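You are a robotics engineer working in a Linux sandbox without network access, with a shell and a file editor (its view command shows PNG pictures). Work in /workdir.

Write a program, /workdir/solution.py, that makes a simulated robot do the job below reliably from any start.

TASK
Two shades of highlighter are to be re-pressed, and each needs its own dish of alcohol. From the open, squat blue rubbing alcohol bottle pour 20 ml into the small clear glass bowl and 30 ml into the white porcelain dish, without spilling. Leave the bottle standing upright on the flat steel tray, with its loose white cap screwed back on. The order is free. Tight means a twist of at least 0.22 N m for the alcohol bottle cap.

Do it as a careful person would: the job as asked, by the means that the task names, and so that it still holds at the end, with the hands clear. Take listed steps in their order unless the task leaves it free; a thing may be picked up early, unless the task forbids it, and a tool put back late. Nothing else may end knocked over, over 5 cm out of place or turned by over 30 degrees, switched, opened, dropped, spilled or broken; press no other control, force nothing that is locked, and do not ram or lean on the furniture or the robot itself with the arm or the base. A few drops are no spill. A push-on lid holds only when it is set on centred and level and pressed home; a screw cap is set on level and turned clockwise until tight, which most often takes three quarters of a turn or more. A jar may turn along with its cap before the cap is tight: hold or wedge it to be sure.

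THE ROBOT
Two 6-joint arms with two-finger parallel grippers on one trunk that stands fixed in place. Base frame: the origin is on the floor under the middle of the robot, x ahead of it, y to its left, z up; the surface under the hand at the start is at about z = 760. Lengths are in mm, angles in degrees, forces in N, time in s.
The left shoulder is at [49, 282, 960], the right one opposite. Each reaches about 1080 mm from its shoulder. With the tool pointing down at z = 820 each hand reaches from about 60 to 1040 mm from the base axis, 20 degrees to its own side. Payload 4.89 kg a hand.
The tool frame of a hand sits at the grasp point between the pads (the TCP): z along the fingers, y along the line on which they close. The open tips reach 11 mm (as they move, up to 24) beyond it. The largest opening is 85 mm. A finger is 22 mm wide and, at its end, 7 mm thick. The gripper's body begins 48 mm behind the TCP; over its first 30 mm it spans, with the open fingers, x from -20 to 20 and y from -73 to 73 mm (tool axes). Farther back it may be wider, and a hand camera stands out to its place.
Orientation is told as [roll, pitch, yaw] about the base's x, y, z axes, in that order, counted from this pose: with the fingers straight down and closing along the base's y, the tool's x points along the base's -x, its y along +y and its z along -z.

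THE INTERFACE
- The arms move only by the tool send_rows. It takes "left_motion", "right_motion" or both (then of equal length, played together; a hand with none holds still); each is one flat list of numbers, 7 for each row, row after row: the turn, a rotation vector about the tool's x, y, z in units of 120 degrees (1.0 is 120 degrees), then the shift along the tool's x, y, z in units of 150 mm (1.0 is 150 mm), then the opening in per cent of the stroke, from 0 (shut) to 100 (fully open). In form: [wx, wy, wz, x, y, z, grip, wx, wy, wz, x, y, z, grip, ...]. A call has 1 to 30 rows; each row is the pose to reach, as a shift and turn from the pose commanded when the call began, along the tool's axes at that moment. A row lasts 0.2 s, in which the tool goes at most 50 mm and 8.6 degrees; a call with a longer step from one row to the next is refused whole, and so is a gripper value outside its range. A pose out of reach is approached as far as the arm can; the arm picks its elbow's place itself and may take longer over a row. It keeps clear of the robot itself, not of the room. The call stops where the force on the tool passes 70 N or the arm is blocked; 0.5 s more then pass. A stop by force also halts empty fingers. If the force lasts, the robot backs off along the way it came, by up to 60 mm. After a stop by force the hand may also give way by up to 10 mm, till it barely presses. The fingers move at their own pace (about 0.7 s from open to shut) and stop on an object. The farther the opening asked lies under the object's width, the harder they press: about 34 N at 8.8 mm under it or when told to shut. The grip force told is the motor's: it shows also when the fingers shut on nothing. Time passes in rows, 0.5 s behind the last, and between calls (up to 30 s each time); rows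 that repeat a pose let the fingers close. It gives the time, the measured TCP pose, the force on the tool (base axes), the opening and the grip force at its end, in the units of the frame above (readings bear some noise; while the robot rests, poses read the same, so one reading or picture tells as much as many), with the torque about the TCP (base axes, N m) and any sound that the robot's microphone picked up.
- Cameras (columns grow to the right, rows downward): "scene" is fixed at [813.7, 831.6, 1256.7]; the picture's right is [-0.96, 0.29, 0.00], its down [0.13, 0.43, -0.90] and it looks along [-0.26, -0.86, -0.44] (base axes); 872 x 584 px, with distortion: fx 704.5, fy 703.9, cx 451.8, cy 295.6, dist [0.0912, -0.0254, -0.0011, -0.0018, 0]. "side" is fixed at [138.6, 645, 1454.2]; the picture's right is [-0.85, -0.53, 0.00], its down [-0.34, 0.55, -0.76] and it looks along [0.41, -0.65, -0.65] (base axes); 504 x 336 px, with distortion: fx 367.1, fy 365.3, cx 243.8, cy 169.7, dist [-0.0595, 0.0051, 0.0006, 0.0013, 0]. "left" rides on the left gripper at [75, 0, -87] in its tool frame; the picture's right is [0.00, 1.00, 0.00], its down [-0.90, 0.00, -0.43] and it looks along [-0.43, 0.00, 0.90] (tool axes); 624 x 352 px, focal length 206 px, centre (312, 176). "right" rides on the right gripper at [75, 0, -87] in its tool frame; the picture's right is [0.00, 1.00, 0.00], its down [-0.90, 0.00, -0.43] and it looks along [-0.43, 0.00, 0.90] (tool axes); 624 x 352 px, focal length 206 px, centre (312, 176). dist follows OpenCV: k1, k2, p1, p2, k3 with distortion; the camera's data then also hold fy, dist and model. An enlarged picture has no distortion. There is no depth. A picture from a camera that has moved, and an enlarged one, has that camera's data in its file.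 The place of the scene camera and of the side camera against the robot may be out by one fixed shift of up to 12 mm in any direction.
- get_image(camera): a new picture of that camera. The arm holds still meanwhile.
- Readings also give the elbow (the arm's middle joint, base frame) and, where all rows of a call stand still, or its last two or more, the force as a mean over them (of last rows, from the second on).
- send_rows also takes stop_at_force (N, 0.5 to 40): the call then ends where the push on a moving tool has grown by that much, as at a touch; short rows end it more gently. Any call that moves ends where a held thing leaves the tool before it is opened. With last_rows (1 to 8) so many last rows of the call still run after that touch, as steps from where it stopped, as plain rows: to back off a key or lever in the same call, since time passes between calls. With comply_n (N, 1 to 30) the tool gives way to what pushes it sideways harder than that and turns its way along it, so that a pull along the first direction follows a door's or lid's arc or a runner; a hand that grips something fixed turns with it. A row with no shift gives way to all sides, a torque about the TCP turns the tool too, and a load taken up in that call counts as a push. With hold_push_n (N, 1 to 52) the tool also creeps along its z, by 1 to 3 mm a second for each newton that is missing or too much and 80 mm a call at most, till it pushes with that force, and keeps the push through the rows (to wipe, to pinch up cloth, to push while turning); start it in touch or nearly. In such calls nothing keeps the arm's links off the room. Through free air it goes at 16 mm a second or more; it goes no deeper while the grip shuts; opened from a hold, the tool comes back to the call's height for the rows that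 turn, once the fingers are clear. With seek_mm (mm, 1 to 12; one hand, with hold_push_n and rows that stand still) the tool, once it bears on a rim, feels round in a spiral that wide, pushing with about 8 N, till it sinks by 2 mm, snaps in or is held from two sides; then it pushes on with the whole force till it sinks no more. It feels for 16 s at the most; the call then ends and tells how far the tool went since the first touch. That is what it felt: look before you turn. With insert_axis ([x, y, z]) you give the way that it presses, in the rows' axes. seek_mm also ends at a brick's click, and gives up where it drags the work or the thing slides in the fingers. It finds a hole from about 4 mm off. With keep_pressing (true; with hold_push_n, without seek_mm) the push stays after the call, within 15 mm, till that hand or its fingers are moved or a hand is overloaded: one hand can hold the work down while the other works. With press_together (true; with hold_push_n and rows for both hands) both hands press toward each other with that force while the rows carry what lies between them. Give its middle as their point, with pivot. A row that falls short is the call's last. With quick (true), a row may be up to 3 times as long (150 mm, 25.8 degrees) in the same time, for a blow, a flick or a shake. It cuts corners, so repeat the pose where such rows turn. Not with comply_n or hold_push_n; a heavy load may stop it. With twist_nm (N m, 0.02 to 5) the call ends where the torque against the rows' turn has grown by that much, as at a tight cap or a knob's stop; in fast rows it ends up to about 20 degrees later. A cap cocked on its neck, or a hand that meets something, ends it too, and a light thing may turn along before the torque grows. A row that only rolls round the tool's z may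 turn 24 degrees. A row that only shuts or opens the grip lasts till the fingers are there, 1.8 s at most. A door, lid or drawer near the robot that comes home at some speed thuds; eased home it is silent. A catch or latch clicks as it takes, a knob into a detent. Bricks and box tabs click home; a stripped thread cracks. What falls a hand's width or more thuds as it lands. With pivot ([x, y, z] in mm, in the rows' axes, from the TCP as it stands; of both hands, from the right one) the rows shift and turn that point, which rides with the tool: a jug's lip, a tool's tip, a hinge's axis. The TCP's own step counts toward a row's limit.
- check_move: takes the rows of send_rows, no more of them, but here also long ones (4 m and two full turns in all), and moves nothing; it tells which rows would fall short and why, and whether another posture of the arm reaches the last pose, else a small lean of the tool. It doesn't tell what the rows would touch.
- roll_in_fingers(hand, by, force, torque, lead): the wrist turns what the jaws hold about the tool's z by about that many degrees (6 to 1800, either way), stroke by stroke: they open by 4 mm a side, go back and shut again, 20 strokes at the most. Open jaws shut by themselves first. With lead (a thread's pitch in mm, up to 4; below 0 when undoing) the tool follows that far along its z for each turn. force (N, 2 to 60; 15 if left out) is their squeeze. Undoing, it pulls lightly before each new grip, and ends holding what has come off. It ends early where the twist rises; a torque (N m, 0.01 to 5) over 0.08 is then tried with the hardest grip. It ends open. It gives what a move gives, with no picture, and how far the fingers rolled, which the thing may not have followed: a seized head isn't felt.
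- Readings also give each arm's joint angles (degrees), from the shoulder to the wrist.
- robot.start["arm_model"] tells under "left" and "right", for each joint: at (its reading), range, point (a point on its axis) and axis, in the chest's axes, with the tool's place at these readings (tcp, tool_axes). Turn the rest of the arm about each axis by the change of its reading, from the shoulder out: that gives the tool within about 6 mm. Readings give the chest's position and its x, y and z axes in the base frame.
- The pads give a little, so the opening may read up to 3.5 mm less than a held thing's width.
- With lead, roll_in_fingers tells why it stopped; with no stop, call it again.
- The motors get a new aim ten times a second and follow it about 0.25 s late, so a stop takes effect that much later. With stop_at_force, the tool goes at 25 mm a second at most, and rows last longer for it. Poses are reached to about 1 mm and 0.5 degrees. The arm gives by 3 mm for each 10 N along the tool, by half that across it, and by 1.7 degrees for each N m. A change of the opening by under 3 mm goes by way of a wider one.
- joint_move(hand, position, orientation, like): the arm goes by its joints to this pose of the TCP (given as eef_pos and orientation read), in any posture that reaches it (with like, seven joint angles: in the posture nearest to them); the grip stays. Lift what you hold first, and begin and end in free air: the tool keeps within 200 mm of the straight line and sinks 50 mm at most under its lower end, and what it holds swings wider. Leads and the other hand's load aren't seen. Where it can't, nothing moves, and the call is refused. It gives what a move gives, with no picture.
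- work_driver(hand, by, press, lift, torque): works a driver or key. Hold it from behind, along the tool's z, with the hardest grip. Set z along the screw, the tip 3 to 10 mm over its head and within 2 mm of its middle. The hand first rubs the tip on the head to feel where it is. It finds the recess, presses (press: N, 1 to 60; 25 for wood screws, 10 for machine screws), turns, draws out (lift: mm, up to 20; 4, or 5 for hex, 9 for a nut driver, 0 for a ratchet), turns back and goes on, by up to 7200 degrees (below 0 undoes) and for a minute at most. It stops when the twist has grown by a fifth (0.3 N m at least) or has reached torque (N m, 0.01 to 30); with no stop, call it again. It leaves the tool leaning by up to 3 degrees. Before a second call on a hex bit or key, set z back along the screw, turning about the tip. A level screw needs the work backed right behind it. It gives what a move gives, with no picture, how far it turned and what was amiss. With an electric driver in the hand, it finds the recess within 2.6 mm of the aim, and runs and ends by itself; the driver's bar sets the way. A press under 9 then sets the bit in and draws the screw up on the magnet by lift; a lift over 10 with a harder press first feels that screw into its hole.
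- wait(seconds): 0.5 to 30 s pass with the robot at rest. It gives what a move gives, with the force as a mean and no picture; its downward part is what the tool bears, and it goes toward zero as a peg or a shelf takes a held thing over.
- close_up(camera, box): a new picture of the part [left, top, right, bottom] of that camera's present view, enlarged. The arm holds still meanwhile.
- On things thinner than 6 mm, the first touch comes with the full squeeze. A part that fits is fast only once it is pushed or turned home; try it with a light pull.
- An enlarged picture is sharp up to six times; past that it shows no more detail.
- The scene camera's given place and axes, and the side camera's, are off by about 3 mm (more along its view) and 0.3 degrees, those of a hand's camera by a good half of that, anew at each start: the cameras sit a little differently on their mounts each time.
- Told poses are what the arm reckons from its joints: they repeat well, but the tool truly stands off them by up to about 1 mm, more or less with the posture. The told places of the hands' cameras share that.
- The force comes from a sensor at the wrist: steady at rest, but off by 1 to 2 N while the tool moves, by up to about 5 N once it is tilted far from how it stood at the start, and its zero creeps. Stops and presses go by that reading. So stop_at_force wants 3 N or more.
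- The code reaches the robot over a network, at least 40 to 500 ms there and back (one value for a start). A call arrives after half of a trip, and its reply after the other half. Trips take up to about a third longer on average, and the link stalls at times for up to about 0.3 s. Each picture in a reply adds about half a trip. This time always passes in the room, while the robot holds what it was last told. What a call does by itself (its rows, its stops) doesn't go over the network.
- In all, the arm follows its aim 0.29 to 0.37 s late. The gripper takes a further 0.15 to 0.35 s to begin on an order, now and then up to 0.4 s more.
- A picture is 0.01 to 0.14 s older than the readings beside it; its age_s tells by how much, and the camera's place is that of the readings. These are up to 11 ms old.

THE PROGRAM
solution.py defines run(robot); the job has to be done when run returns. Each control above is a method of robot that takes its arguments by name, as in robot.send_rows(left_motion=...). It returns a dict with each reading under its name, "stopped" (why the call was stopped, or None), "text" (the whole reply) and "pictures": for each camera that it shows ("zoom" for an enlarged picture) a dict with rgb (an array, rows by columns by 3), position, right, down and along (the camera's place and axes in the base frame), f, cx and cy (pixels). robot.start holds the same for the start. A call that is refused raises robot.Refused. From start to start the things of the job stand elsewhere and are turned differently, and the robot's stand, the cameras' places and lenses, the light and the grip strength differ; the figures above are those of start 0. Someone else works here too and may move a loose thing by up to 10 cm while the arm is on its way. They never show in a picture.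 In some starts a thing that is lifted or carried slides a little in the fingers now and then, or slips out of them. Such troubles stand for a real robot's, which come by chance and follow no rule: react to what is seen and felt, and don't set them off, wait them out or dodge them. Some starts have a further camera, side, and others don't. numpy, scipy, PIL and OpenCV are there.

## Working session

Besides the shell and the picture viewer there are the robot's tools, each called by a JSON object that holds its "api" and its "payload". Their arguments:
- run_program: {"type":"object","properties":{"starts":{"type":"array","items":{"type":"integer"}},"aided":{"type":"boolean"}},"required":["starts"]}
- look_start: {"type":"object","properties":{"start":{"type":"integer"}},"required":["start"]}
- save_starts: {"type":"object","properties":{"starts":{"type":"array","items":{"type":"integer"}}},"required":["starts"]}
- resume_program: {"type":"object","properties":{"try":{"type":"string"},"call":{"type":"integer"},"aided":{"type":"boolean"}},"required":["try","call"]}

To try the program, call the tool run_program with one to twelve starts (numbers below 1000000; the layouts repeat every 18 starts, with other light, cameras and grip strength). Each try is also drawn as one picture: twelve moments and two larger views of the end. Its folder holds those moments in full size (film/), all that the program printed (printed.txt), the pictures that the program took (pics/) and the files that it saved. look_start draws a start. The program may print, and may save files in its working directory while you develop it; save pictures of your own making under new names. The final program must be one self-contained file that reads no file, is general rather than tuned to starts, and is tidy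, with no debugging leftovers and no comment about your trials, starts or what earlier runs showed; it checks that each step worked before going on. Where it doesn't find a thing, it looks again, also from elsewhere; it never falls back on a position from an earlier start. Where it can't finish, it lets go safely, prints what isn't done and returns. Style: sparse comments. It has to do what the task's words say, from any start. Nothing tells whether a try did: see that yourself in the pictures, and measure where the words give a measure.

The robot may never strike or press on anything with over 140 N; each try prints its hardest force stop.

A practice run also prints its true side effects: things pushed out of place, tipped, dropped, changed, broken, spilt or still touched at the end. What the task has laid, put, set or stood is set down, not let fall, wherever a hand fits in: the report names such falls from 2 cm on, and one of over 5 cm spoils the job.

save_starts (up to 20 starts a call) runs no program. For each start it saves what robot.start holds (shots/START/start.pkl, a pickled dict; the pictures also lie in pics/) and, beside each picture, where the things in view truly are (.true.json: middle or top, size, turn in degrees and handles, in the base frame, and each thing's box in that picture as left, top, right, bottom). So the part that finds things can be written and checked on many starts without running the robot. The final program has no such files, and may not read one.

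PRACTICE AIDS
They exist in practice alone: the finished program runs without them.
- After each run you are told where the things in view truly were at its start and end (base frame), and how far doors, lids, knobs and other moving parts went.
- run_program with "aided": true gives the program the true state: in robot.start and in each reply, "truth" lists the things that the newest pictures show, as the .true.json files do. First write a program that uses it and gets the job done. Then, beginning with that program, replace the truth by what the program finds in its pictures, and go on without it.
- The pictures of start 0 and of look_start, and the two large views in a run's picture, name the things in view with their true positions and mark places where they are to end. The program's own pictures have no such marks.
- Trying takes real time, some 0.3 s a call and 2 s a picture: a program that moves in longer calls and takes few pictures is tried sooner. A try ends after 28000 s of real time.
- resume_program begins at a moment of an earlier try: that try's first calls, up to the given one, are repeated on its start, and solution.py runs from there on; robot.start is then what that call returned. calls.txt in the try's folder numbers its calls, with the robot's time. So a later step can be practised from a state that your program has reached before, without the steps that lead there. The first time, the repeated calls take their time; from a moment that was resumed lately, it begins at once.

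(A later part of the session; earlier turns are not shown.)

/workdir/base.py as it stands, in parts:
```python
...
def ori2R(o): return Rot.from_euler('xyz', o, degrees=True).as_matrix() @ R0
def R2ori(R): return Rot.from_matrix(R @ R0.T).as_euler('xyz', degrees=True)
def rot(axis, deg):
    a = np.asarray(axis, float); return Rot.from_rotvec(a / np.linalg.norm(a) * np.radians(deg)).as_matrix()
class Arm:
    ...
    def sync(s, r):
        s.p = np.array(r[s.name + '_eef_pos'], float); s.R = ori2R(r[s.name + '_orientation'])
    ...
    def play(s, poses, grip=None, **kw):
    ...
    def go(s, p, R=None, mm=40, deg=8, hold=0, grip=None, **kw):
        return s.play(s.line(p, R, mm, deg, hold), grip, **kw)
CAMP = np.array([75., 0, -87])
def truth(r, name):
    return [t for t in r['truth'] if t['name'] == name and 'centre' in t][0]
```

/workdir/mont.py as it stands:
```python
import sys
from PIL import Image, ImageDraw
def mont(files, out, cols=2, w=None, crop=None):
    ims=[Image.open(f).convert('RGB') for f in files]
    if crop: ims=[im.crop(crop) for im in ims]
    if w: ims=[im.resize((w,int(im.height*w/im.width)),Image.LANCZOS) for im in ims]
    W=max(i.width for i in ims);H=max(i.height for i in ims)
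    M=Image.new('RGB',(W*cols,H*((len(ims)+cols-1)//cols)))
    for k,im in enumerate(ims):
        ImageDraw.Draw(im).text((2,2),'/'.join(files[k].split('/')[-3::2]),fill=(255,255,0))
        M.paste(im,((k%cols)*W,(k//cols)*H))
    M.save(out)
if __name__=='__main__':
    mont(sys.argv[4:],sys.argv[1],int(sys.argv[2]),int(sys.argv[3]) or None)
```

View /workdir/tmp/a.png

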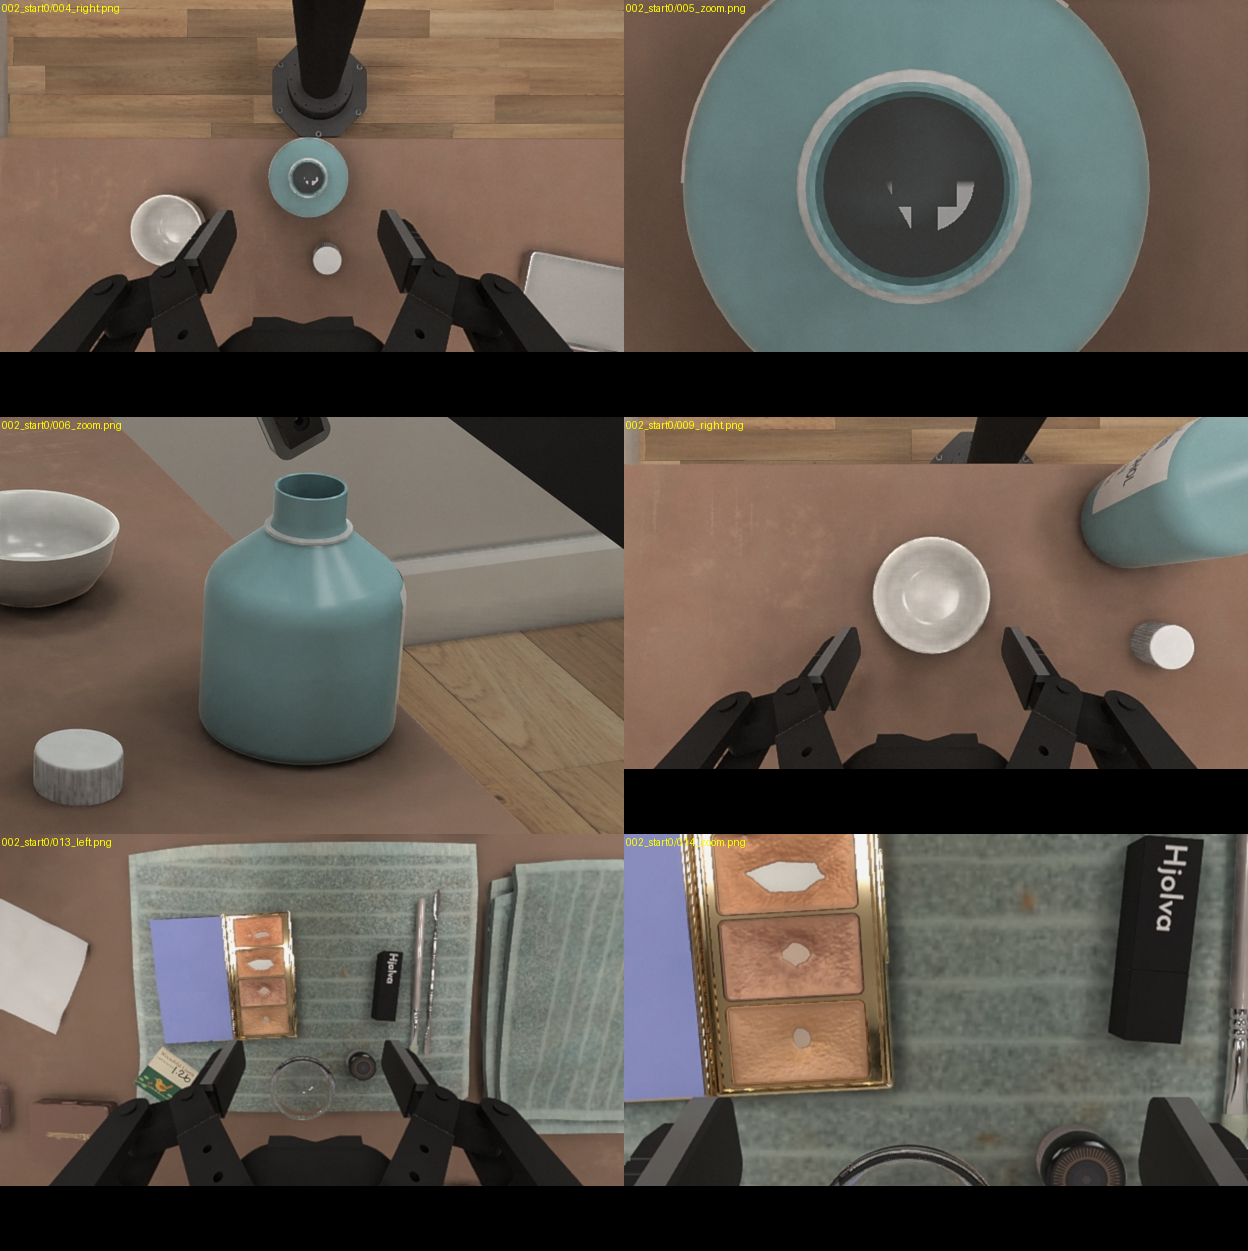

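```bash
cd /workdir; cat > e2.py <<'EOF'
def run(robot):
    for s in [2]*6+[5]*6+[10]*6+[30]*8:
        r = robot.wait(seconds=s)
        print(r['t'], s, r['left_mean force'], r['right_mean force'], r['left_wrist_torque'])
        if s==2 or r['t']>300: robot.get_image(camera='scene')
EOF
cat base.py e2.py > solution.py
```

```text
(no output)
```

{"api": "run_program", "payload": {"starts": [0]}}

```text
start 0: the program ran to its end; ended at 364 s after 35 calls; force stops 0; side effects: none; picture: runs/003_start0/film.png
truly, at the start (base frame, mm): rubbing alcohol bottle middle [410.0, -42.0, 811.0], turned -65.0 degrees; small glass bowl middle [895.0, 199.0, 781.0], turned -90.0 degrees; porcelain mixing dish middle [470.0, -202.0, 775.0], turned 113.0 degrees; drying tray top [571.0, 307.0, 761.0], turned 79.0 degrees; pan tamper middle [800.0, -245.0, 789.0], turned -75.0 degrees; paper towel middle [773.0, -105.0, 761.0], its own corners [[752.0, -27.0, 764.0], [697.0, -133.0, 760.0], [795.0, -183.0, 760.0], [849.0, -77.0, 761.0]], 100% lying open; drying tray middle [571.0, 307.0, 764.0], turned 79.0 degrees; alcohol bottle cap middle [510.0, -20.0, 768.0], turned -90.0 degrees; powder compact middle [900.0, -270.0, 764.0], turned -82.0 degrees; sponge middle [690.0, -500.0, 776.0]; compact lid middle [938.0, -265.0, 792.0], turned to 110.0 degrees (shut 0.0, open 110.0)
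truly, at the end (base frame, mm): rubbing alcohol bottle middle [410.0, -42.0, 811.0], turned -65.0 degrees; small glass bowl middle [895.0, 199.0, 781.0], turned -90.0 degrees; porcelain mixing dish middle [470.0, -202.0, 775.0], turned 113.0 degrees; drying tray top [571.0, 307.0, 761.0], turned 79.0 degrees; pan tamper middle [800.0, -245.0, 789.0], turned -75.0 degrees; paper towel middle [773.0, -105.0, 761.0], its own corners [[752.0, -27.0, 764.0], [697.0, -133.0, 760.0], [795.0, -183.0, 760.0], [849.0, -77.0, 761.0]], 100% lying open; drying tray middle [571.0, 307.0, 764.0], turned 79.0 degrees; alcohol bottle cap middle [510.0, -20.0, 768.0], turned -90.0 degrees; powder compact middle [900.0, -270.0, 764.0], turned -82.0 degrees; sponge middle [690.0, -500.0, 776.0]; compact lid middle [938.0, -265.0, 792.0], turned to 110.0 degrees (shut 0.0, open 110.0)
truly, parts that move: compact lid turns from 0 (shut) to 110 (open) degrees: 110 at the start, 110 to 110 on the way, 110 at the end
2.6 2 [-0.07, -0.06, -0.1] [-0.02, -0.03, -0.09] [0.04, -0.01, 0.0]
5.7 2 [0.02, -0.23, -0.16] [-0.03, -0.02, -0.05] [0.04, -0.01, 0.01]
8.8 2 [-0.09, -0.18, -0.1] [-0.16, -0.09, -0.04] [-0.05, -0.03, 0.01]
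11.9 2 [-0.03, -0.32, -0.09] [-0.14, -0.04, 0.01] [0.09, -0.04, 0.01]
15.1 2 [-0.11, -0.31, -0.11] [-0.14, 0.0, -0.01] [0.04, 0.02, 0.01]
18.1 2 [0.14, -0.21, -0.2] [-0.13, -0.03, 0.02] [-0.02, 0.02, 0.0]
24.2 5 [0.07, -0.18, -0.26] [-0.09, -0.04, -0.14] [0.01, 0.05, 0.0]
29.9 5 [-0.03, 0.02, -0.27] [-0.13, 0.05, -0.11] [0.01, 0.0, 0.01]
35.6 5 [0.02, -0.12, -0.31] [-0.02, 0.0, -0.01] [-0.01, 0.02, 0.01]
41.4 5 [0.04, -0.12, -0.26] [-0.06, -0.05, 0.04] [-0.02, 0.06, 0.01]
47.1 5 [0.03, -0.14, -0.18] [-0.12, -0.03, -0.18] [0.03, 0.0, 0.0]
52.9 5 [-0.02, -0.04, -0.25] [-0.11, 0.13, -0.14] [0.0, 0.03, 0.0]
63.6 10 [0.05, -0.08, -0.24] [-0.11, 0.13, -0.11] [0.0, -0.01, 0.0]
74.4 10 [0.02, -0.03, -0.18] [-0.15, 0.08, 0.07] [-0.03, 0.03, 0.0]
85.1 10 [0.02, -0.13, -0.11] [-0.22, 0.02, 0.18] [0.04, 0.01, 0.0]
95.8 10 [-0.04, -0.21, -0.06] [-0.35, -0.08, 0.17] [0.02, -0.02, 0.0]
106.5 10 [-0.12, -0.14, -0.14] [-0.32, -0.06, 0.14] [-0.01, -0.04, 0.0]
117.3 10 [-0.12, 0.04, -0.2] [-0.25, -0.06, -0.04] [0.04, -0.03, 0.01]
148.0 30 [-0.37, -0.07, -0.19] [-0.27, -0.01, -0.2] [0.0, -0.02, 0.0]
178.7 30 [-0.26, -0.26, -0.19] [-0.06, -0.05, 0.06] [0.03, -0.03, 0.0]
209.4 30 [-0.07, -0.14, -0.28] [-0.24, -0.12, 0.26] [0.04, 0.01, 0.01]
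240.2 30 [0.07, -0.23, -0.25] [-0.18, -0.12, 0.19] [0.04, -0.01, 0.01]
270.9 30 [-0.13, -0.23, -0.21] [-0.22, -0.1, 0.03] [0.02, -0.03, 0.01]
301.6 30 [-0.34, -0.08, -0.36] [-0.31, -0.15, -0.01] [0.0, -0.06, 0.0]
332.7 30 [0.0, -0.14, -0.41] [-0.39, -0.04, 0.18] [0.09, 0.03, 0.0]
363.8 30 [-0.01, -0.12, -0.28] [-0.36, -0.06, 0.15] [-0.02, -0.07, 0.0]
```

```bash
cd /workdir; ls runs; cat runs/003*/printed.txt
```

```text
002_start0
003_start0
2.6 2 [-0.07, -0.06, -0.1] [-0.02, -0.03, -0.09] [0.04, -0.01, 0.0]
5.7 2 [0.02, -0.23, -0.16] [-0.03, -0.02, -0.05] [0.04, -0.01, 0.01]
8.8 2 [-0.09, -0.18, -0.1] [-0.16, -0.09, -0.04] [-0.05, -0.03, 0.01]
11.9 2 [-0.03, -0.32, -0.09] [-0.14, -0.04, 0.01] [0.09, -0.04, 0.01]
15.1 2 [-0.11, -0.31, -0.11] [-0.14, 0.0, -0.01] [0.04, 0.02, 0.01]
18.1 2 [0.14, -0.21, -0.2] [-0.13, -0.03, 0.02] [-0.02, 0.02, 0.0]
24.2 5 [0.07, -0.18, -0.26] [-0.09, -0.04, -0.14] [0.01, 0.05, 0.0]
29.9 5 [-0.03, 0.02, -0.27] [-0.13, 0.05, -0.11] [0.01, 0.0, 0.01]
35.6 5 [0.02, -0.12, -0.31] [-0.02, 0.0, -0.01] [-0.01, 0.02, 0.01]
41.4 5 [0.04, -0.12, -0.26] [-0.06, -0.05, 0.04] [-0.02, 0.06, 0.01]
47.1 5 [0.03, -0.14, -0.18] [-0.12, -0.03, -0.18] [0.03, 0.0, 0.0]
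52.9 5 [-0.02, -0.04, -0.25] [-0.11, 0.13, -0.14] [0.0, 0.03, 0.0]
63.6 10 [0.05, -0.08, -0.24] [-0.11, 0.13, -0.11] [0.0, -0.01, 0.0]
74.4 10 [0.02, -0.03, -0.18] [-0.15, 0.08, 0.07] [-0.03, 0.03, 0.0]
85.1 10 [0.02, -0.13, -0.11] [-0.22, 0.02, 0.18] [0.04, 0.01, 0.0]
95.8 10 [-0.04, -0.21, -0.06] [-0.35, -0.08, 0.17] [0.02, -0.02, 0.0]
106.5 10 [-0.12, -0.14, -0.14] [-0.32, -0.06, 0.14] [-0.01, -0.04, 0.0]
117.3 10 [-0.12, 0.04, -0.2] [-0.25, -0.06, -0.04] [0.04, -0.03, 0.01]
148.0 30 [-0.37, -0.07, -0.19] [-0.27, -0.01, -0.2] [0.0, -0.02, 0.0]
178.7 30 [-0.26, -0.26, -0.19] [-0.06, -0.05, 0.06] [0.03, -0.03, 0.0]
209.4 30 [-0.07, -0.14, -0.28] [-0.24, -0.12, 0.26] [0.04, 0.01, 0.01]
240.2 30 [0.07, -0.23, -0.25] [-0.18, -0.12, 0.19] [0.04, -0.01, 0.01]
270.9 30 [-0.13, -0.23, -0.21] [-0.22, -0.1, 0.03] [0.02, -0.03, 0.01]
301.6 30 [-0.34, -0.08, -0.36] [-0.31, -0.15, -0.01] [0.0, -0.06, 0.0]
332.7 30 [0.0, -0.14, -0.41] [-0.39, -0.04, 0.18] [0.09, 0.03, 0.0]
363.8 30 [-0.01, -0.12, -0.28] [-0.36, -0.06, 0.15] [-0.02, -0.07, 0.0]
```

```bash
cd /workdir; cat > kin.py <<'EOF'
UP = np.array([0., 0, 1])
class Kin:
    def __init__(s, start, name):
        m = start['arm_model'][name]
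        s.side = 1 if name == 'left' else -1
        P = np.array(m['point']); A = np.array(m['axis'])
        s.base = np.array(start['chest position']) + P[0]
        flat = lambda v: np.linalg.norm(v - A[1] * (v @ A[1]))
        s.upper, s.fore = flat(P[3] - P[1]), flat(P[4] - P[3])
        s.off = abs((P[5] - P[0]) @ A[1])
        s.d5 = (P[6] - P[5]) @ A[5] * s.side
        s.d6 = (np.array(m['tcp']) - P[5]) @ np.array(m['tool_axes'])[2]
        s.lim = np.array(m['range'])[[0, 1, 3, 4, 5, 6]]
    def ik(s, p, R, flip):
        p = np.asarray(p, float); R = np.asarray(R)
        x, z = R[..., 0], R[..., 2]
        w = p - s.d6 * z - s.base
        rho = np.maximum(np.hypot(w[..., 0], w[..., 1]), s.off + 1e-6)
        psi = np.arctan2(w[..., 1], w[..., 0]) + s.side * np.arcsin(s.off / rho)
        zero = np.zeros_like(psi)
        u = np.stack([np.cos(psi), np.sin(psi), zero], -1); n = np.stack([-np.sin(psi), np.cos(psi), zero], -1)
        dot = lambda a, b: (a * b).sum(-1)
        q6 = np.arccos(np.clip(-s.side * dot(z, n), -1, 1)) * (-1 if flip else 1)
        e = np.cross(z, n) * (-1 if flip else 1)
        e = e / np.maximum(np.linalg.norm(e, axis=-1, keepdims=True), 1e-9)
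        w1 = w - s.d5 * e
        r, h = dot(w1, u), w1[..., 2]
        c = (r * r + h * h - s.upper ** 2 - s.fore ** 2) / (2 * s.upper * s.fore)
        q4 = np.arccos(np.clip(c, -1, 1))
        q2 = np.arctan2(r, h) - np.arctan2(s.fore * np.sin(q4), s.upper + s.fore * np.cos(q4))
        q5 = (q2 + q4 + np.pi / 2 - np.arctan2(dot(e, u), e[..., 2]) + np.radians(76)) % (2 * np.pi) - np.radians(76)
        q7 = -s.side * np.arctan2(dot(np.cross(-e, x), z), dot(-e, x))
        q = np.degrees(np.stack([-s.side * psi, q2, q4, q5, q6, q7], -1))
        return q, s.upper + s.fore - np.hypot(r, h)
    def fk(s, q):
        a = np.radians(q); psi = -s.side * a[0]
        u = np.array([np.cos(psi), np.sin(psi), 0]); n = np.array([-np.sin(psi), np.cos(psi), 0])
        d = lambda t: np.sin(t) * u + np.cos(t) * UP
        el = s.base + s.upper * d(a[1]); w1 = el + s.fore * d(a[1] + a[2])
        e = d(a[1] + a[2] - a[3] + np.pi / 2)
        w = w1 - s.side * s.off * n + s.d5 * e
        z = -s.side * np.cos(a[4]) * n + np.sin(a[4]) * np.cross(n, e)
        x = rot(z, -s.side * q[5]) @ -e
        return w + s.d6 * z, np.stack([x, np.cross(z, x), z], 1)
def side_R(az, alpha):
    a, t = np.radians(az), np.radians(alpha)
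    h = np.array([np.cos(a), np.sin(a), 0])
    z = np.cos(t) * h - np.sin(t) * UP; x = np.sin(t) * h + np.cos(t) * UP
    return np.stack([x, np.cross(z, x), z], 1)
def like(q): return [float(v) for v in (q[0], q[1], 0, q[2], q[3], q[4], q[5])]
EOF
cat base.py kin.py > tmp/lib0.py; cd tmp; python3 -c "
from lib0 import *
np.set_printoptions(precision=1,suppress=True)
st=pickle.load(open('../shots/0/start.pkl','rb'))
for n in ('left','right'):
    k=Kin(st,n); print(k.base,k.upper,k.fore,k.off,k.d5,k.d6)
    print(k.ik(st[n+'_eef_pos'],ori2R(st[n+'_orientation']),False), st[n+'_joint angles'])
k=Kin(st,'right'); print(k.ik([439.9,-41.7,909.2],ori2R([0,25.2,.2]),False), [25.5, 22.4, 0.0, 95.9, 95.2, 79.5, 23.2])
print(k.fk([25.5, 22.4, 95.9, 95.2, 79.5, 23.2]))
k=Kin(st,'left'); print(k.ik([842.6, 209.4, 872.2],ori2R([0,20.1,0]),False),[5.0, 68.5, 0.0, 18.8, 67.3, 88.3, 4.7])
for az in (-80,-60,-40,-20):
    q,m=k.ik([410,-42,808],side_R(az,15),True); print(az,q,m,k.fk(q)[0], np.abs(k.fk(q)[1]-side_R(az,15)).max())
"
```

```text
[ 60.2 419.8 959.9] 425.0210206016281 392.0550344017777 134.04426 99.99914 242.05156
(array([ 4.7, -5. , 94.7, 89.6, 90. ,  4.7]), np.float64(262.84845590338625)) [4.8, -5.0, 0.0, 94.7, 89.7, 90.0, 4.8]
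[  60.2 -420.2  959.9] 425.0189366586598 392.0243969861384 133.98513 99.96595999999997 242.01281999999998
(array([ 8.4, 12.9, 81.7, 94.6, 90. ,  8.4]), np.float64(198.58733677211023)) [8.4, 12.9, 0.0, 81.7, 94.6, 90.0, 8.4]
(array([25.5, 22.3, 95.9, 95.2, 79.5, 23.2]), np.float64(269.38551780312673)) [25.5, 22.4, 0.0, 95.9, 95.2, 79.5, 23.2]
(array([440. , -41.7, 908.9]), array([[-0.9, -0. , -0.4],
       [-0. ,  1. , -0. ],
       [ 0.4, -0. , -0.9]]))
(array([ 5. , 68.3, 19.2, 67.5, 88.3,  4.7]), np.float64(11.3999766184985)) [5.0, 68.5, 0.0, 18.8, 67.3, 88.3, 4.7]
-80 [ 16.5  34.8 119.3  33.1 -30.2 -27.4] 403.32456303974016 [410. -42. 808.] 1.4641066137244252e-15
-60 [ 25.5  29.4 129.   50.4 -56.8 -10.1] 464.3470609606074 [410. -42. 808.] 1.1102230246251565e-16
-40 [ 39.1  29.3 128.7  53.  -89.1  -0.2] 462.1626190180844 [410. -42. 808.] 7.216449660063518e-16
-20 [  51.8   33.2  119.8   45.6 -120.6    9.1] 406.50262762965014 [410. -42. 808.] 5.551115123125783e-17
```

```bash
cd /workdir; cat > e3.py <<'EOF'
def brief(r, n):
    print(r['t'], n, r[n+'_eef_pos'], r[n+'_orientation'], 'F', r[n+'_force'], 'w', r[n+'_gripper_width'], r[n+'_gripper_force'], r[n+'_joint angles'], r['stopped'], [l for l in r['text'].split('\n') if not l.startswith(('left_','right_','chest','t:')) and 'allow' not in l])
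def run(robot):
    st = robot.start
    L, R = Arm(robot, 'left'), Arm(robot, 'right'); k = Kin(st, 'left')
    b = np.array(truth(st, 'rubbing alcohol bottle')['centre']); b[2] = 806
    r = R.go([450, -520, 1100]); brief(r, 'right')
    az = -50; Rs = side_R(az, 15); h = np.array([np.cos(np.radians(az)), np.sin(np.radians(az)), 0])
    p = b - 110 * h + [0, 0, 200]
    for tgt, RR in ((p, Rs), ):
        q, m = k.ik(tgt, RR, True); print(q)
        r = robot.joint_move(hand='left', position=list(tgt), orientation=list(R2ori(RR)), like=like(q)); brief(r, 'left')
    L.sync(r)
    robot.get_image(camera='scene')
    r = L.go(b - 110 * h, Rs, hold=1); brief(r, 'left')
    robot.get_image(camera='left'); robot.get_image(camera='scene')
    r = L.go(b, mm=15, hold=1); brief(r, 'left')
    robot.get_image(camera='left')
    r = L.go(b, grip=0, hold=3); brief(r, 'left')
    robot.get_image(camera='left'); robot.get_image(camera='scene')
    r = robot.wait(seconds=2); print(r['left_mean force'])
    r = L.go(b + [0, 0, 80], mm=15); brief(r, 'left')
    r = robot.wait(seconds=2); print(r['left_mean force'])
    r = robot.get_image(camera='left'); print(truth(r, 'rubbing alcohol bottle'))
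EOF
cat base.py kin.py e3.py > solution.py
```

```text
(no output)
```

{"api": "run_program", "payload": {"starts": [0], "aided": true}}

```text
start 0: the program ran to its end; ended at 24 s after 15 calls; force stops 0; side effects: alcohol bottle is still touched; picture: runs/004_start0/film.png
truly, at the start (base frame, mm): rubbing alcohol bottle middle [410.0, -42.0, 811.0], turned -65.0 degrees; small glass bowl middle [895.0, 199.0, 781.0], turned -90.0 degrees; porcelain mixing dish middle [470.0, -202.0, 775.0], turned 113.0 degrees; drying tray top [571.0, 307.0, 761.0], turned 79.0 degrees; pan tamper middle [800.0, -245.0, 789.0], turned -75.0 degrees; paper towel middle [773.0, -105.0, 761.0], its own corners [[752.0, -27.0, 764.0], [697.0, -133.0, 760.0], [795.0, -183.0, 760.0], [849.0, -77.0, 761.0]], 100% lying open; drying tray middle [571.0, 307.0, 764.0], turned 79.0 degrees; alcohol bottle cap middle [510.0, -20.0, 768.0], turned -90.0 degrees; powder compact middle [900.0, -270.0, 764.0], turned -82.0 degrees; sponge middle [690.0, -500.0, 776.0]; compact lid middle [938.0, -265.0, 792.0], turned to 110.0 degrees (shut 0.0, open 110.0)
truly, at the end (base frame, mm): rubbing alcohol bottle middle [410.0, -41.0, 892.0], turned -66.0 degrees; small glass bowl middle [895.0, 199.0, 781.0], turned -90.0 degrees; porcelain mixing dish middle [470.0, -202.0, 775.0], turned 113.0 degrees; drying tray top [571.0, 307.0, 761.0], turned 79.0 degrees; alcohol bottle cap middle [510.0, -20.0, 768.0], turned -90.0 degrees; paper towel middle [773.0, -105.0, 761.0], its own corners [[752.0, -27.0, 764.0], [697.0, -133.0, 760.0], [795.0, -183.0, 760.0], [849.0, -77.0, 761.0]], 100% lying open; sticky note middle [766.0, 84.0, 773.0], its own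 corners [[728.0, 119.0, 774.0], [731.0, 46.0, 772.0], [804.0, 49.0, 772.0], [801.0, 123.0, 774.0]], 100% lying open; peach highlighter pan middle [742.0, 154.0, 771.0], turned -87.0 degrees; sponge middle [690.0, -500.0, 776.0]; drying tray middle [571.0, 307.0, 764.0], turned 79.0 degrees; palette lid middle [791.0, 92.0, 770.0], turned to 180.0 degrees (shut 0.0, open 180.0); copper highlighter pan middle [773.0, 156.0, 771.0], turned -87.0 degrees; sticky note middle [818.0, 87.0, 773.0], its own corners [[779.0, 121.0, 774.0], [783.0, 48.0, 772.0], [857.0, 53.0, 772.0], [852.0, 126.0, 775.0]], 100% lying open; highlighter palette middle [788.0, 157.0, 770.0], turned -87.0 degrees
truly, parts that move: compact lid turns from 0 (shut) to 110 (open) degrees: 110 at the start, 110 to 110 on the way, 110 at the end; palette lid turns from 0 (shut) to 180 (open) degrees: 180 at the start, 180 to 180 on the way, 180 at the end
2.8 right [449.7, -519.6, 1100.0] [0.2, -0.1, 0.0] F [-0.2, 0.5, -0.3] w 85.2 0.1 [-33.9, -15.3, 0.0, 109.4, 94.1, 89.8, -33.9] None []
[ 22.49696998 -14.94657228 136.67289762  14.91731523 -63.50880867
  -7.67438334]
6.8 left [339.2, 42.4, 1006.0] [-0.3, 74.9, 129.6] F [-1.4, -0.8, -1.5] w 85.2 0.0 [22.4, -14.9, 0.0, 136.6, 14.8, -63.3, -7.9] None []
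9.3 left [339.5, 41.2, 806.0] [-0.4, 75.0, 129.4] F [-1.2, -0.5, -1.4] w 85.2 0.1 [22.6, 22.8, 0.0, 148.3, 64.3, -63.5, -7.8] None []
12.7 left [410.8, -42.3, 806.0] [-0.3, 74.9, 129.5] F [-1.9, -0.1, -1.7] w 85.2 0.0 [31.9, 29.2, 0.0, 129.9, 53.3, -72.4, -5.0] None []
15.3 left [410.5, -42.6, 806.0] [-0.4, 74.9, 129.7] F [-1.5, 0.5, -1.9] w 74.0 33.2 [32.1, 29.2, 0.0, 129.9, 53.3, -72.8, -4.9] None []
[-1.45, 0.03, -1.51]
20.7 left [410.6, -41.9, 886.3] [-0.4, 74.9, 129.7] F [-1.5, -0.4, -3.6] w 74.0 33.8 [32.0, 16.8, 0.0, 128.3, 39.3, -72.7, -4.9] None []
[-1.46, -0.16, -3.79]
{'name': 'rubbing alcohol bottle', 'centre': [410.0, -41.0, 892.0], 'size': [77.0, 77.0, 103.0], 'yaw': -66.0, 'tilt': 0, 'foot_top_z': [840.0, 943.0]}
```

```bash
cd /workdir; P=runs/004_start0/pics; ls $P; python3 mont.py tmp/a.png 2 624 $(ls $P/*.png | tail -8)
```

```text
000_left.json
000_left.png
000_right.json
000_right.png
000_scene.json
000_scene.png
000_side.json
000_side.png
004_scene.json
004_scene.png
006_left.json
006_left.png
007_scene.json
007_scene.png
009_left.json
009_left.png
012_left.json
012_left.png
013_scene.json
013_scene.png
018_left.json
018_left.png
```

View /workdir/tmp/a.png

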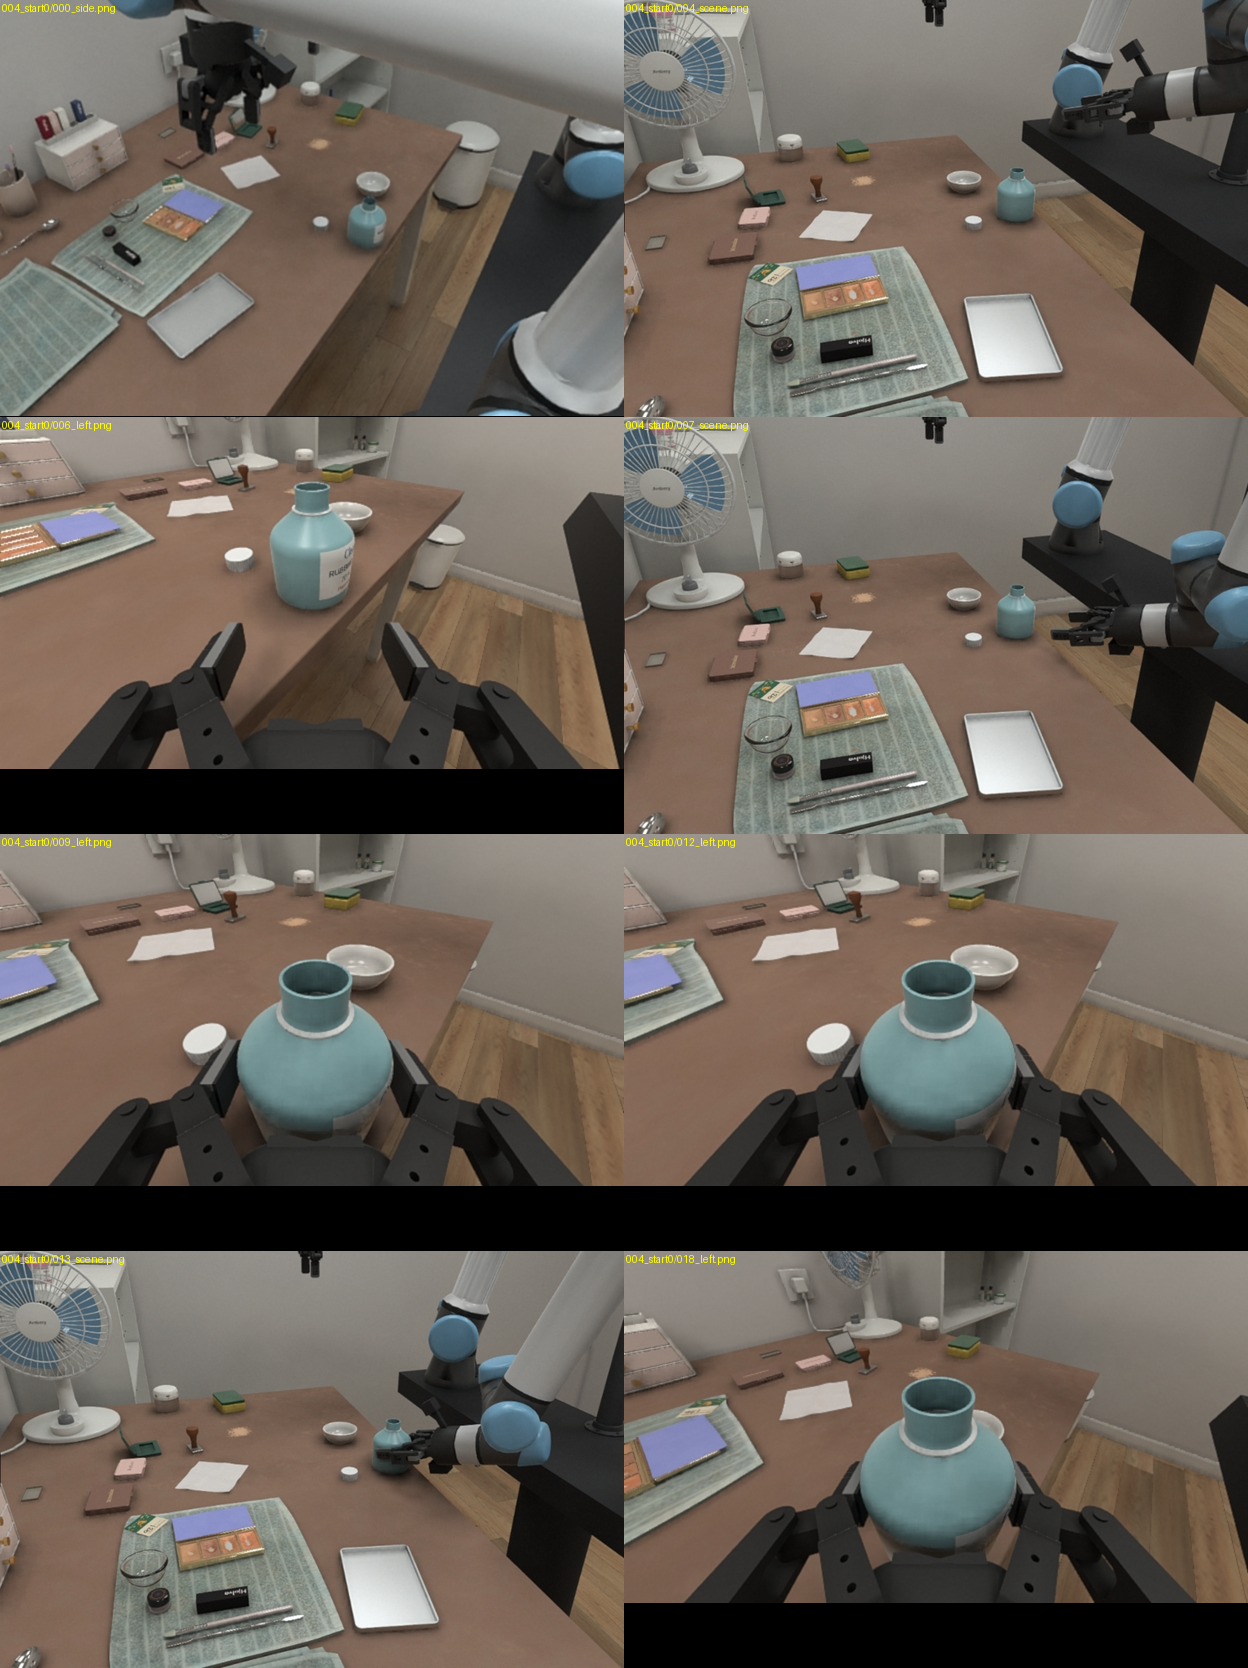

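```bash
cd /workdir; cat >> kin.py <<'EOF'
def brief(r, n):
    print(r['t'], n, r[n+'_eef_pos'], r[n+'_orientation'], 'F', r[n+'_force'], 'w', r[n+'_gripper_width'], r[n+'_gripper_force'], r[n+'_joint angles'], r['stopped'], [l for l in r['text'].split('\n') if not l.startswith(('left_','right_','chest','t:')) and 'allow' not in l])
def hdir(a): return np.array([np.cos(np.radians(a)), np.sin(np.radians(a)), 0])
CAMR = np.array([[0, 1, 0], [-0.9026, 0, -0.4305], [-0.4305, 0, 0.9026]]).T
def look_pose(eye, target, down):
    al = np.array(target, float) - eye; al /= np.linalg.norm(al)
    d = np.array(down, float); d = d - al * (d @ al); d /= np.linalg.norm(d)
    R = np.stack([np.cross(d, al), d, al], 1) @ CAMR.T
    R = Rot.from_matrix(R).as_matrix()
    return np.array(eye, float) - R @ CAMP, R
def project(pic, P):
    v = np.asarray(P, float) - pic['position']
    x, y = v @ pic['right'] / (v @ pic['along']), v @ pic['down'] / (v @ pic['along'])
    if 'dist' in pic:
        k1, k2, p1, p2, k3 = pic['dist']; r2 = x * x + y * y; g = 1 + k1 * r2 + k2 * r2 ** 2 + k3 * r2 ** 3
        x, y = x * g + 2 * p1 * x * y + p2 * (r2 + 2 * x * x), y * g + p1 * (r2 + 2 * y * y) + 2 * p2 * x * y
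    return np.stack([pic['cx'] + pic['f'] * x, pic['cy'] + pic.get('fy', pic['f']) * y], -1)
def zoom_on(robot, cam, pic, P, half):
    c = project(pic, P); h = half * pic['f'] / ((np.array(P) - pic['position']) @ pic['along'])
    H, W = pic['rgb'].shape[:2]
    box = [max(0, c[0] - h * W / H), max(0, c[1] - h), min(W, c[0] + h * W / H), min(H, c[1] + h)]
    return robot.close_up(camera=cam, box=[int(v) for v in box])
def pour_pose(lip, az, turn, tilt, mouth=57.):
    R = side_R(az, 15); d = hdir(az + turn); T = rot(np.cross(UP, d), tilt)
    return np.array(lip, float) - T @ (mouth * UP + 13.5 * d), T @ R
EOF
cat > e4.py <<'EOF'
def run(robot):
    st = robot.start
    L, R = Arm(robot, 'left'), Arm(robot, 'right'); L.grip = 0
    dish = np.array([470, -202, 775.])
    p, RR = look_pose(np.array([600., -300, 900]), dish + [0, 0, 30], [1, -.7, 0])
    q, m = Kin(st | {'arm_model': st.get('arm_model')}, 'right').ik(p, RR, False) if st.get('arm_model') else (None, None)
    print(p, R2ori(RR), q, m)
    R.go([650, -450, 1000])
    p, RR = look_pose(np.array([560., -340, 900]), dish + [0, 0, 30], [0.5, 1, 0])
    r = R.go(p, RR); brief(r, 'right')
    lip = np.array([470, -202, 870.]) - 5 * hdir(40)
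    r = L.go(*pour_pose(lip + [0, 0, 80], -50, 90, 0), mm=20); brief(r, 'left')
    r = L.play([pour_pose(lip + [0, 0, 80 * (1 - t / 44)], -50, 90, t) for t in np.arange(2, 45, 2)]); brief(r, 'left')
    pl = robot.get_image(camera='left')['pictures']['left']; pr = robot.get_image(camera='right')['pictures']['right']; ps = robot.get_image(camera='scene')['pictures']['scene']
    for t in range(48, 68, 2):
        r = L.play([pour_pose(lip, -50, 90, t - 1), pour_pose(lip, -50, 90, t)]); brief(r, 'left')
        r = robot.get_image(camera='left'); print(t, truth(r, 'rubbing alcohol bottle'))
        zoom_on(robot, 'right', pr, dish + [0, 0, 40], 70)
        robot.wait(seconds=2)
    zoom_on(robot, 'right', pr, dish + [0, 0, 0], 40)
    zoom_on(robot, 'scene', ps, dish + [0, 0, 40], 70)
EOF
cat base.py kin.py e4.py > solution.py
```

```text
(no output)
```

{"api": "resume_program", "payload": {"try": "004_start0", "call": 15, "aided": true}}

```text
start 0: the program ran to its end; ended at 87 s after 49 calls; force stops 0; side effects: alcohol bottle tipped; alcohol bottle is still touched; picture: runs/005_start0/film.png
truly, at the start (base frame, mm): rubbing alcohol bottle middle [410.0, -42.0, 811.0], turned -65.0 degrees; small glass bowl middle [895.0, 199.0, 781.0], turned -90.0 degrees; porcelain mixing dish middle [470.0, -202.0, 775.0], turned 113.0 degrees; drying tray top [571.0, 307.0, 761.0], turned 79.0 degrees; pan tamper middle [800.0, -245.0, 789.0], turned -75.0 degrees; paper towel middle [773.0, -105.0, 761.0], its own corners [[752.0, -27.0, 764.0], [697.0, -133.0, 760.0], [795.0, -183.0, 760.0], [849.0, -77.0, 761.0]], 100% lying open; drying tray middle [571.0, 307.0, 764.0], turned 79.0 degrees; alcohol bottle cap middle [510.0, -20.0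, 768.0], turned -90.0 degrees; powder compact middle [900.0, -270.0, 764.0], turned -82.0 degrees; sponge middle [690.0, -500.0, 776.0]; compact lid middle [938.0, -265.0, 792.0], turned to 110.0 degrees (shut 0.0, open 110.0)
truly, at the end (base frame, mm): rubbing alcohol bottle middle [422.0, -239.0, 860.0], turned -52.0 degrees; small glass bowl middle [895.0, 199.0, 781.0], turned -90.0 degrees; porcelain mixing dish middle [469.0, -199.0, 775.0], turned 123.0 degrees; drying tray top [571.0, 307.0, 761.0], turned 79.0 degrees; alcohol bottle cap middle [510.0, -20.0, 768.0], turned -90.0 degrees; pan tamper middle [800.0, -245.0, 789.0], turned -75.0 degrees; paper towel middle [773.0, -105.0, 761.0], its own corners [[752.0, -27.0, 764.0], [697.0, -133.0, 760.0], [795.0, -183.0, 760.0], [849.0, -77.0, 761.0]], 100% lying open; sponge middle [690.0, -500.0, 776.0]; powder compact middle [900.0, -270.0, 764.0], turned -82.0 degrees; sticky note middle [766.0, 84.0, 773.0], its own corners [[728.0, 119.0, 774.0], [731.0, 46.0, 772.0], [804.0, 49.0, 772.0], [801.0, 123.0, 774.0]], 100% lying open; compact lid middle [938.0, -265.0, 792.0], turned to 110.0 degrees (shut 0.0, open 110.0); compact lid middle [930.0, -175.0, 771.0], turned to -0.0 degrees (shut 0.0, open 110.0); powder compact middle [930.0, -175.0, 764.0], turned -96.0 degrees; palette lid middle [791.0, 92.0, 770.0], turned to 180.0 degrees (shut 0.0, open 180.0); dial middle [850.0, -530.0, 808.0], turned to 0.0 degrees (shut 0.0, open 355.0); kitchen timer middle [850.0, -530.0, 777.0], turned -110.0 degrees
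truly, parts that move: compact lid turns from 0 (shut) to 110 (open) degrees: 110 at the start, 110 to 110 on the way, 110 at the end; palette lid turns from 0 (shut) to 180 (open) degrees: 180 at the start, 180 to 180 on the way, 180 at the end; dial turns from 0 (shut) to 355 (open) degrees: 0 at the start, 0 to 0 on the way, 0 at the end; compact lid turns from 0 (shut) to 110 (open) degrees: 110 at the start, 110 to 110 on the way, 110 at the end; compact lid turns from 0 (shut) to 110 (open) degrees: -0 at the start, -0 to -0 on the way, -0 at the end
lcohol bottle', 'centre': [426.0, -236.0, 846.0], 'size': [77.0, 77.0, 103.0], 'yaw': -56.0, 'tilt': 51, 'foot_top_z': [776.0, 916.0]}
50.1 left [425.2, -240.2, 846.0] [78.8, 36.4, -158.5] F [-1.4, -0.1, -3.8] w 74.0 32.2 [45.7, 39.3, 0.0, 102.0, 41.9, -74.1, 50.5] None []
52 {'name': 'rubbing alcohol bottle', 'centre': [425.0, -237.0, 848.0], 'size': [77.0, 77.0, 103.0], 'yaw': -56.0, 'tilt': 52, 'foot_top_z': [778.0, 918.0]}
54.8 left [424.4, -240.2, 848.7] [79.4, 34.5, -158.1] F [-1.5, -0.1, -4.2] w 74.0 32.6 [45.6, 39.1, 0.0, 102.2, 42.2, -73.7, 52.5] None []
54 {'name': 'rubbing alcohol bottle', 'centre': [425.0, -237.0, 850.0], 'size': [77.0, 77.0, 103.0], 'yaw': -55.0, 'tilt': 54, 'foot_top_z': [781.0, 919.0]}
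59.4 left [423.4, -240.6, 849.9] [80.7, 32.5, -157.4] F [-1.4, 0.2, -3.4] w 74.0 33.1 [45.5, 39.1, 0.0, 102.6, 43.5, -73.4, 54.8] None []
56 {'name': 'rubbing alcohol bottle', 'centre': [424.0, -237.0, 851.0], 'size': [77.0, 77.0, 103.0], 'yaw': -55.0, 'tilt': 57, 'foot_top_z': [782.0, 920.0]}
64.0 left [423.2, -241.7, 851.6] [81.3, 30.7, -157.1] F [-1.5, 0.1, -3.7] w 74.0 32.9 [45.5, 39.1, 0.0, 102.6, 43.9, -73.1, 56.7] None []
58 {'name': 'rubbing alcohol bottle', 'centre': [423.0, -238.0, 853.0], 'size': [77.0, 77.0, 103.0], 'yaw': -54.0, 'tilt': 58, 'foot_top_z': [784.0, 921.0]}
68.6 left [423.2, -241.7, 854.1] [81.9, 28.8, -156.8] F [-1.6, -0.2, -3.9] w 74.0 32.6 [45.4, 38.9, 0.0, 102.7, 44.2, -72.7, 58.7] None []
60 {'name': 'rubbing alcohol bottle', 'centre': [423.0, -238.0, 855.0], 'size': [77.0, 77.0, 103.0], 'yaw': -54.0, 'tilt': 60, 'foot_top_z': [787.0, 922.0]}
73.3 left [422.4, -241.5, 855.6] [82.4, 26.9, -156.5] F [-1.5, 0.0, -4.0] w 74.0 32.5 [45.3, 38.8, 0.0, 103.0, 44.7, -72.4, 60.7] None []
62 {'name': 'rubbing alcohol bottle', 'centre': [422.0, -238.0, 857.0], 'size': [77.0, 77.0, 103.0], 'yaw': -53.0, 'tilt': 62, 'foot_top_z': [790.0, 923.0]}
78.1 left [422.0, -242.3, 857.9] [83.0, 25.0, -156.3] F [-1.2, -0.2, -4.2] w 74.0 33.2 [45.3, 38.7, 0.0, 103.1, 45.1, -72.1, 62.8] None []
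64 {'name': 'rubbing alcohol bottle', 'centre': [422.0, -239.0, 859.0], 'size': [77.0, 77.0, 103.0], 'yaw': -53.0, 'tilt': 64, 'foot_top_z': [793.0, 925.0]}
82.7 left [422.2, -242.6, 859.7] [83.6, 23.0, -156.1] F [-1.4, -0.6, -4.3] w 74.0 32.6 [45.2, 38.6, 0.0, 103.2, 45.6, -71.8, 64.9] None []
66 {'name': 'rubbing alcohol bottle', 'centre': [422.0, -239.0, 860.0], 'size': [77.0, 77.0, 103.0], 'yaw': -52.0, 'tilt': 66, 'foot_top_z': [796.0, 925.0]}
```

```bash
cd /workdir; P=runs/005_start0/pics; ls $P/*.png | tr '\n' ' '; head -8 runs/005_start0/printed.txt; python3 mont.py tmp/a.png 3 624 $(ls $P/*_left.png | tail -11) ;  python3 mont.py tmp/b.png 3 624 $(ls $P/*_zoom.png | tail -12)
```

```text
runs/005_start0/pics/019_left.png runs/005_start0/pics/027_left.png runs/005_start0/pics/028_right.png runs/005_start0/pics/029_scene.png runs/005_start0/pics/031_left.png runs/005_start0/pics/032_zoom.png runs/005_start0/pics/036_left.png runs/005_start0/pics/037_zoom.png runs/005_start0/pics/040_left.png runs/005_start0/pics/041_zoom.png runs/005_start0/pics/045_left.png runs/005_start0/pics/046_zoom.png runs/005_start0/pics/050_left.png runs/005_start0/pics/051_zoom.png runs/005_start0/pics/055_left.png runs/005_start0/pics/056_zoom.png runs/005_start0/pics/059_left.png runs/005_start0/pics/060_zoom.png runs/005_start0/pics/064_left.png runs/005_start0/pics/065_zoom.png runs/005_start0/pics/069_left.png runs/005_start0/pics/070_zoom.png runs/005_start0/pics/074_left.png runs/005_start0/pics/075_zoom.png runs/005_start0/pics/077_zoom.png runs/005_start0/pics/078_zoom.png [ 536.98504849 -249.85438196  818.09436602] [35.65474967 84.06669334  0.5170884 ] [-8.82127728 56.57337812 74.21217663 46.16444297 63.63845892 -1.07264637] 165.1311115362347
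30.6 right [529.1, -241.3, 852.6] [56.2, -0.5, 63.2] F [2.8, 2.4, 1.8] w 85.2 0.0 [-4.2, 38.0, 0.0, 87.4, 71.4, 71.1, -77.3] None []
33.2 left [455.3, -213.8, 893.2] [1.1, 75.2, 131.2] F [-1.6, 0.2, -3.4] w 74.0 32.8 [46.6, 33.4, 0.0, 98.8, 27.4, -86.7, -0.6] None []
38.4 left [427.9, -237.4, 839.8] [75.2, 44.1, -160.9] F [-1.2, 0.8, -1.6] w 74.0 32.4 [45.8, 39.6, 0.0, 101.6, 40.2, -75.6, 42.2] None []
40.8 left [426.2, -238.5, 842.3] [76.9, 40.2, -159.7] F [-1.2, 0.1, -3.0] w 74.0 32.6 [45.7, 39.4, 0.0, 101.9, 40.9, -74.8, 46.3] None []
48 {'name': 'rubbing alcohol bottle', 'centre': [426.0, -235.0, 844.0], 'size': [77.0, 77.0, 103.0], 'yaw': -57.0, 'tilt': 48, 'foot_top_z': [773.0, 914.0]}
45.5 left [425.6, -239.3, 844.5] [78.0, 38.0, -159.0] F [-1.2, 0.0, -4.0] w 74.0 32.7 [45.7, 39.3, 0.0, 102.0, 41.5, -74.4, 48.7] None []
50 {'name': 'rubbing alcohol bottle', 'centre': [426.0, -236.0, 846.0], 'size': [77.0, 77.0, 103.0], 'yaw': -56.0, 'tilt': 51, 'foot_top_z': [776.0, 916.0]}
```

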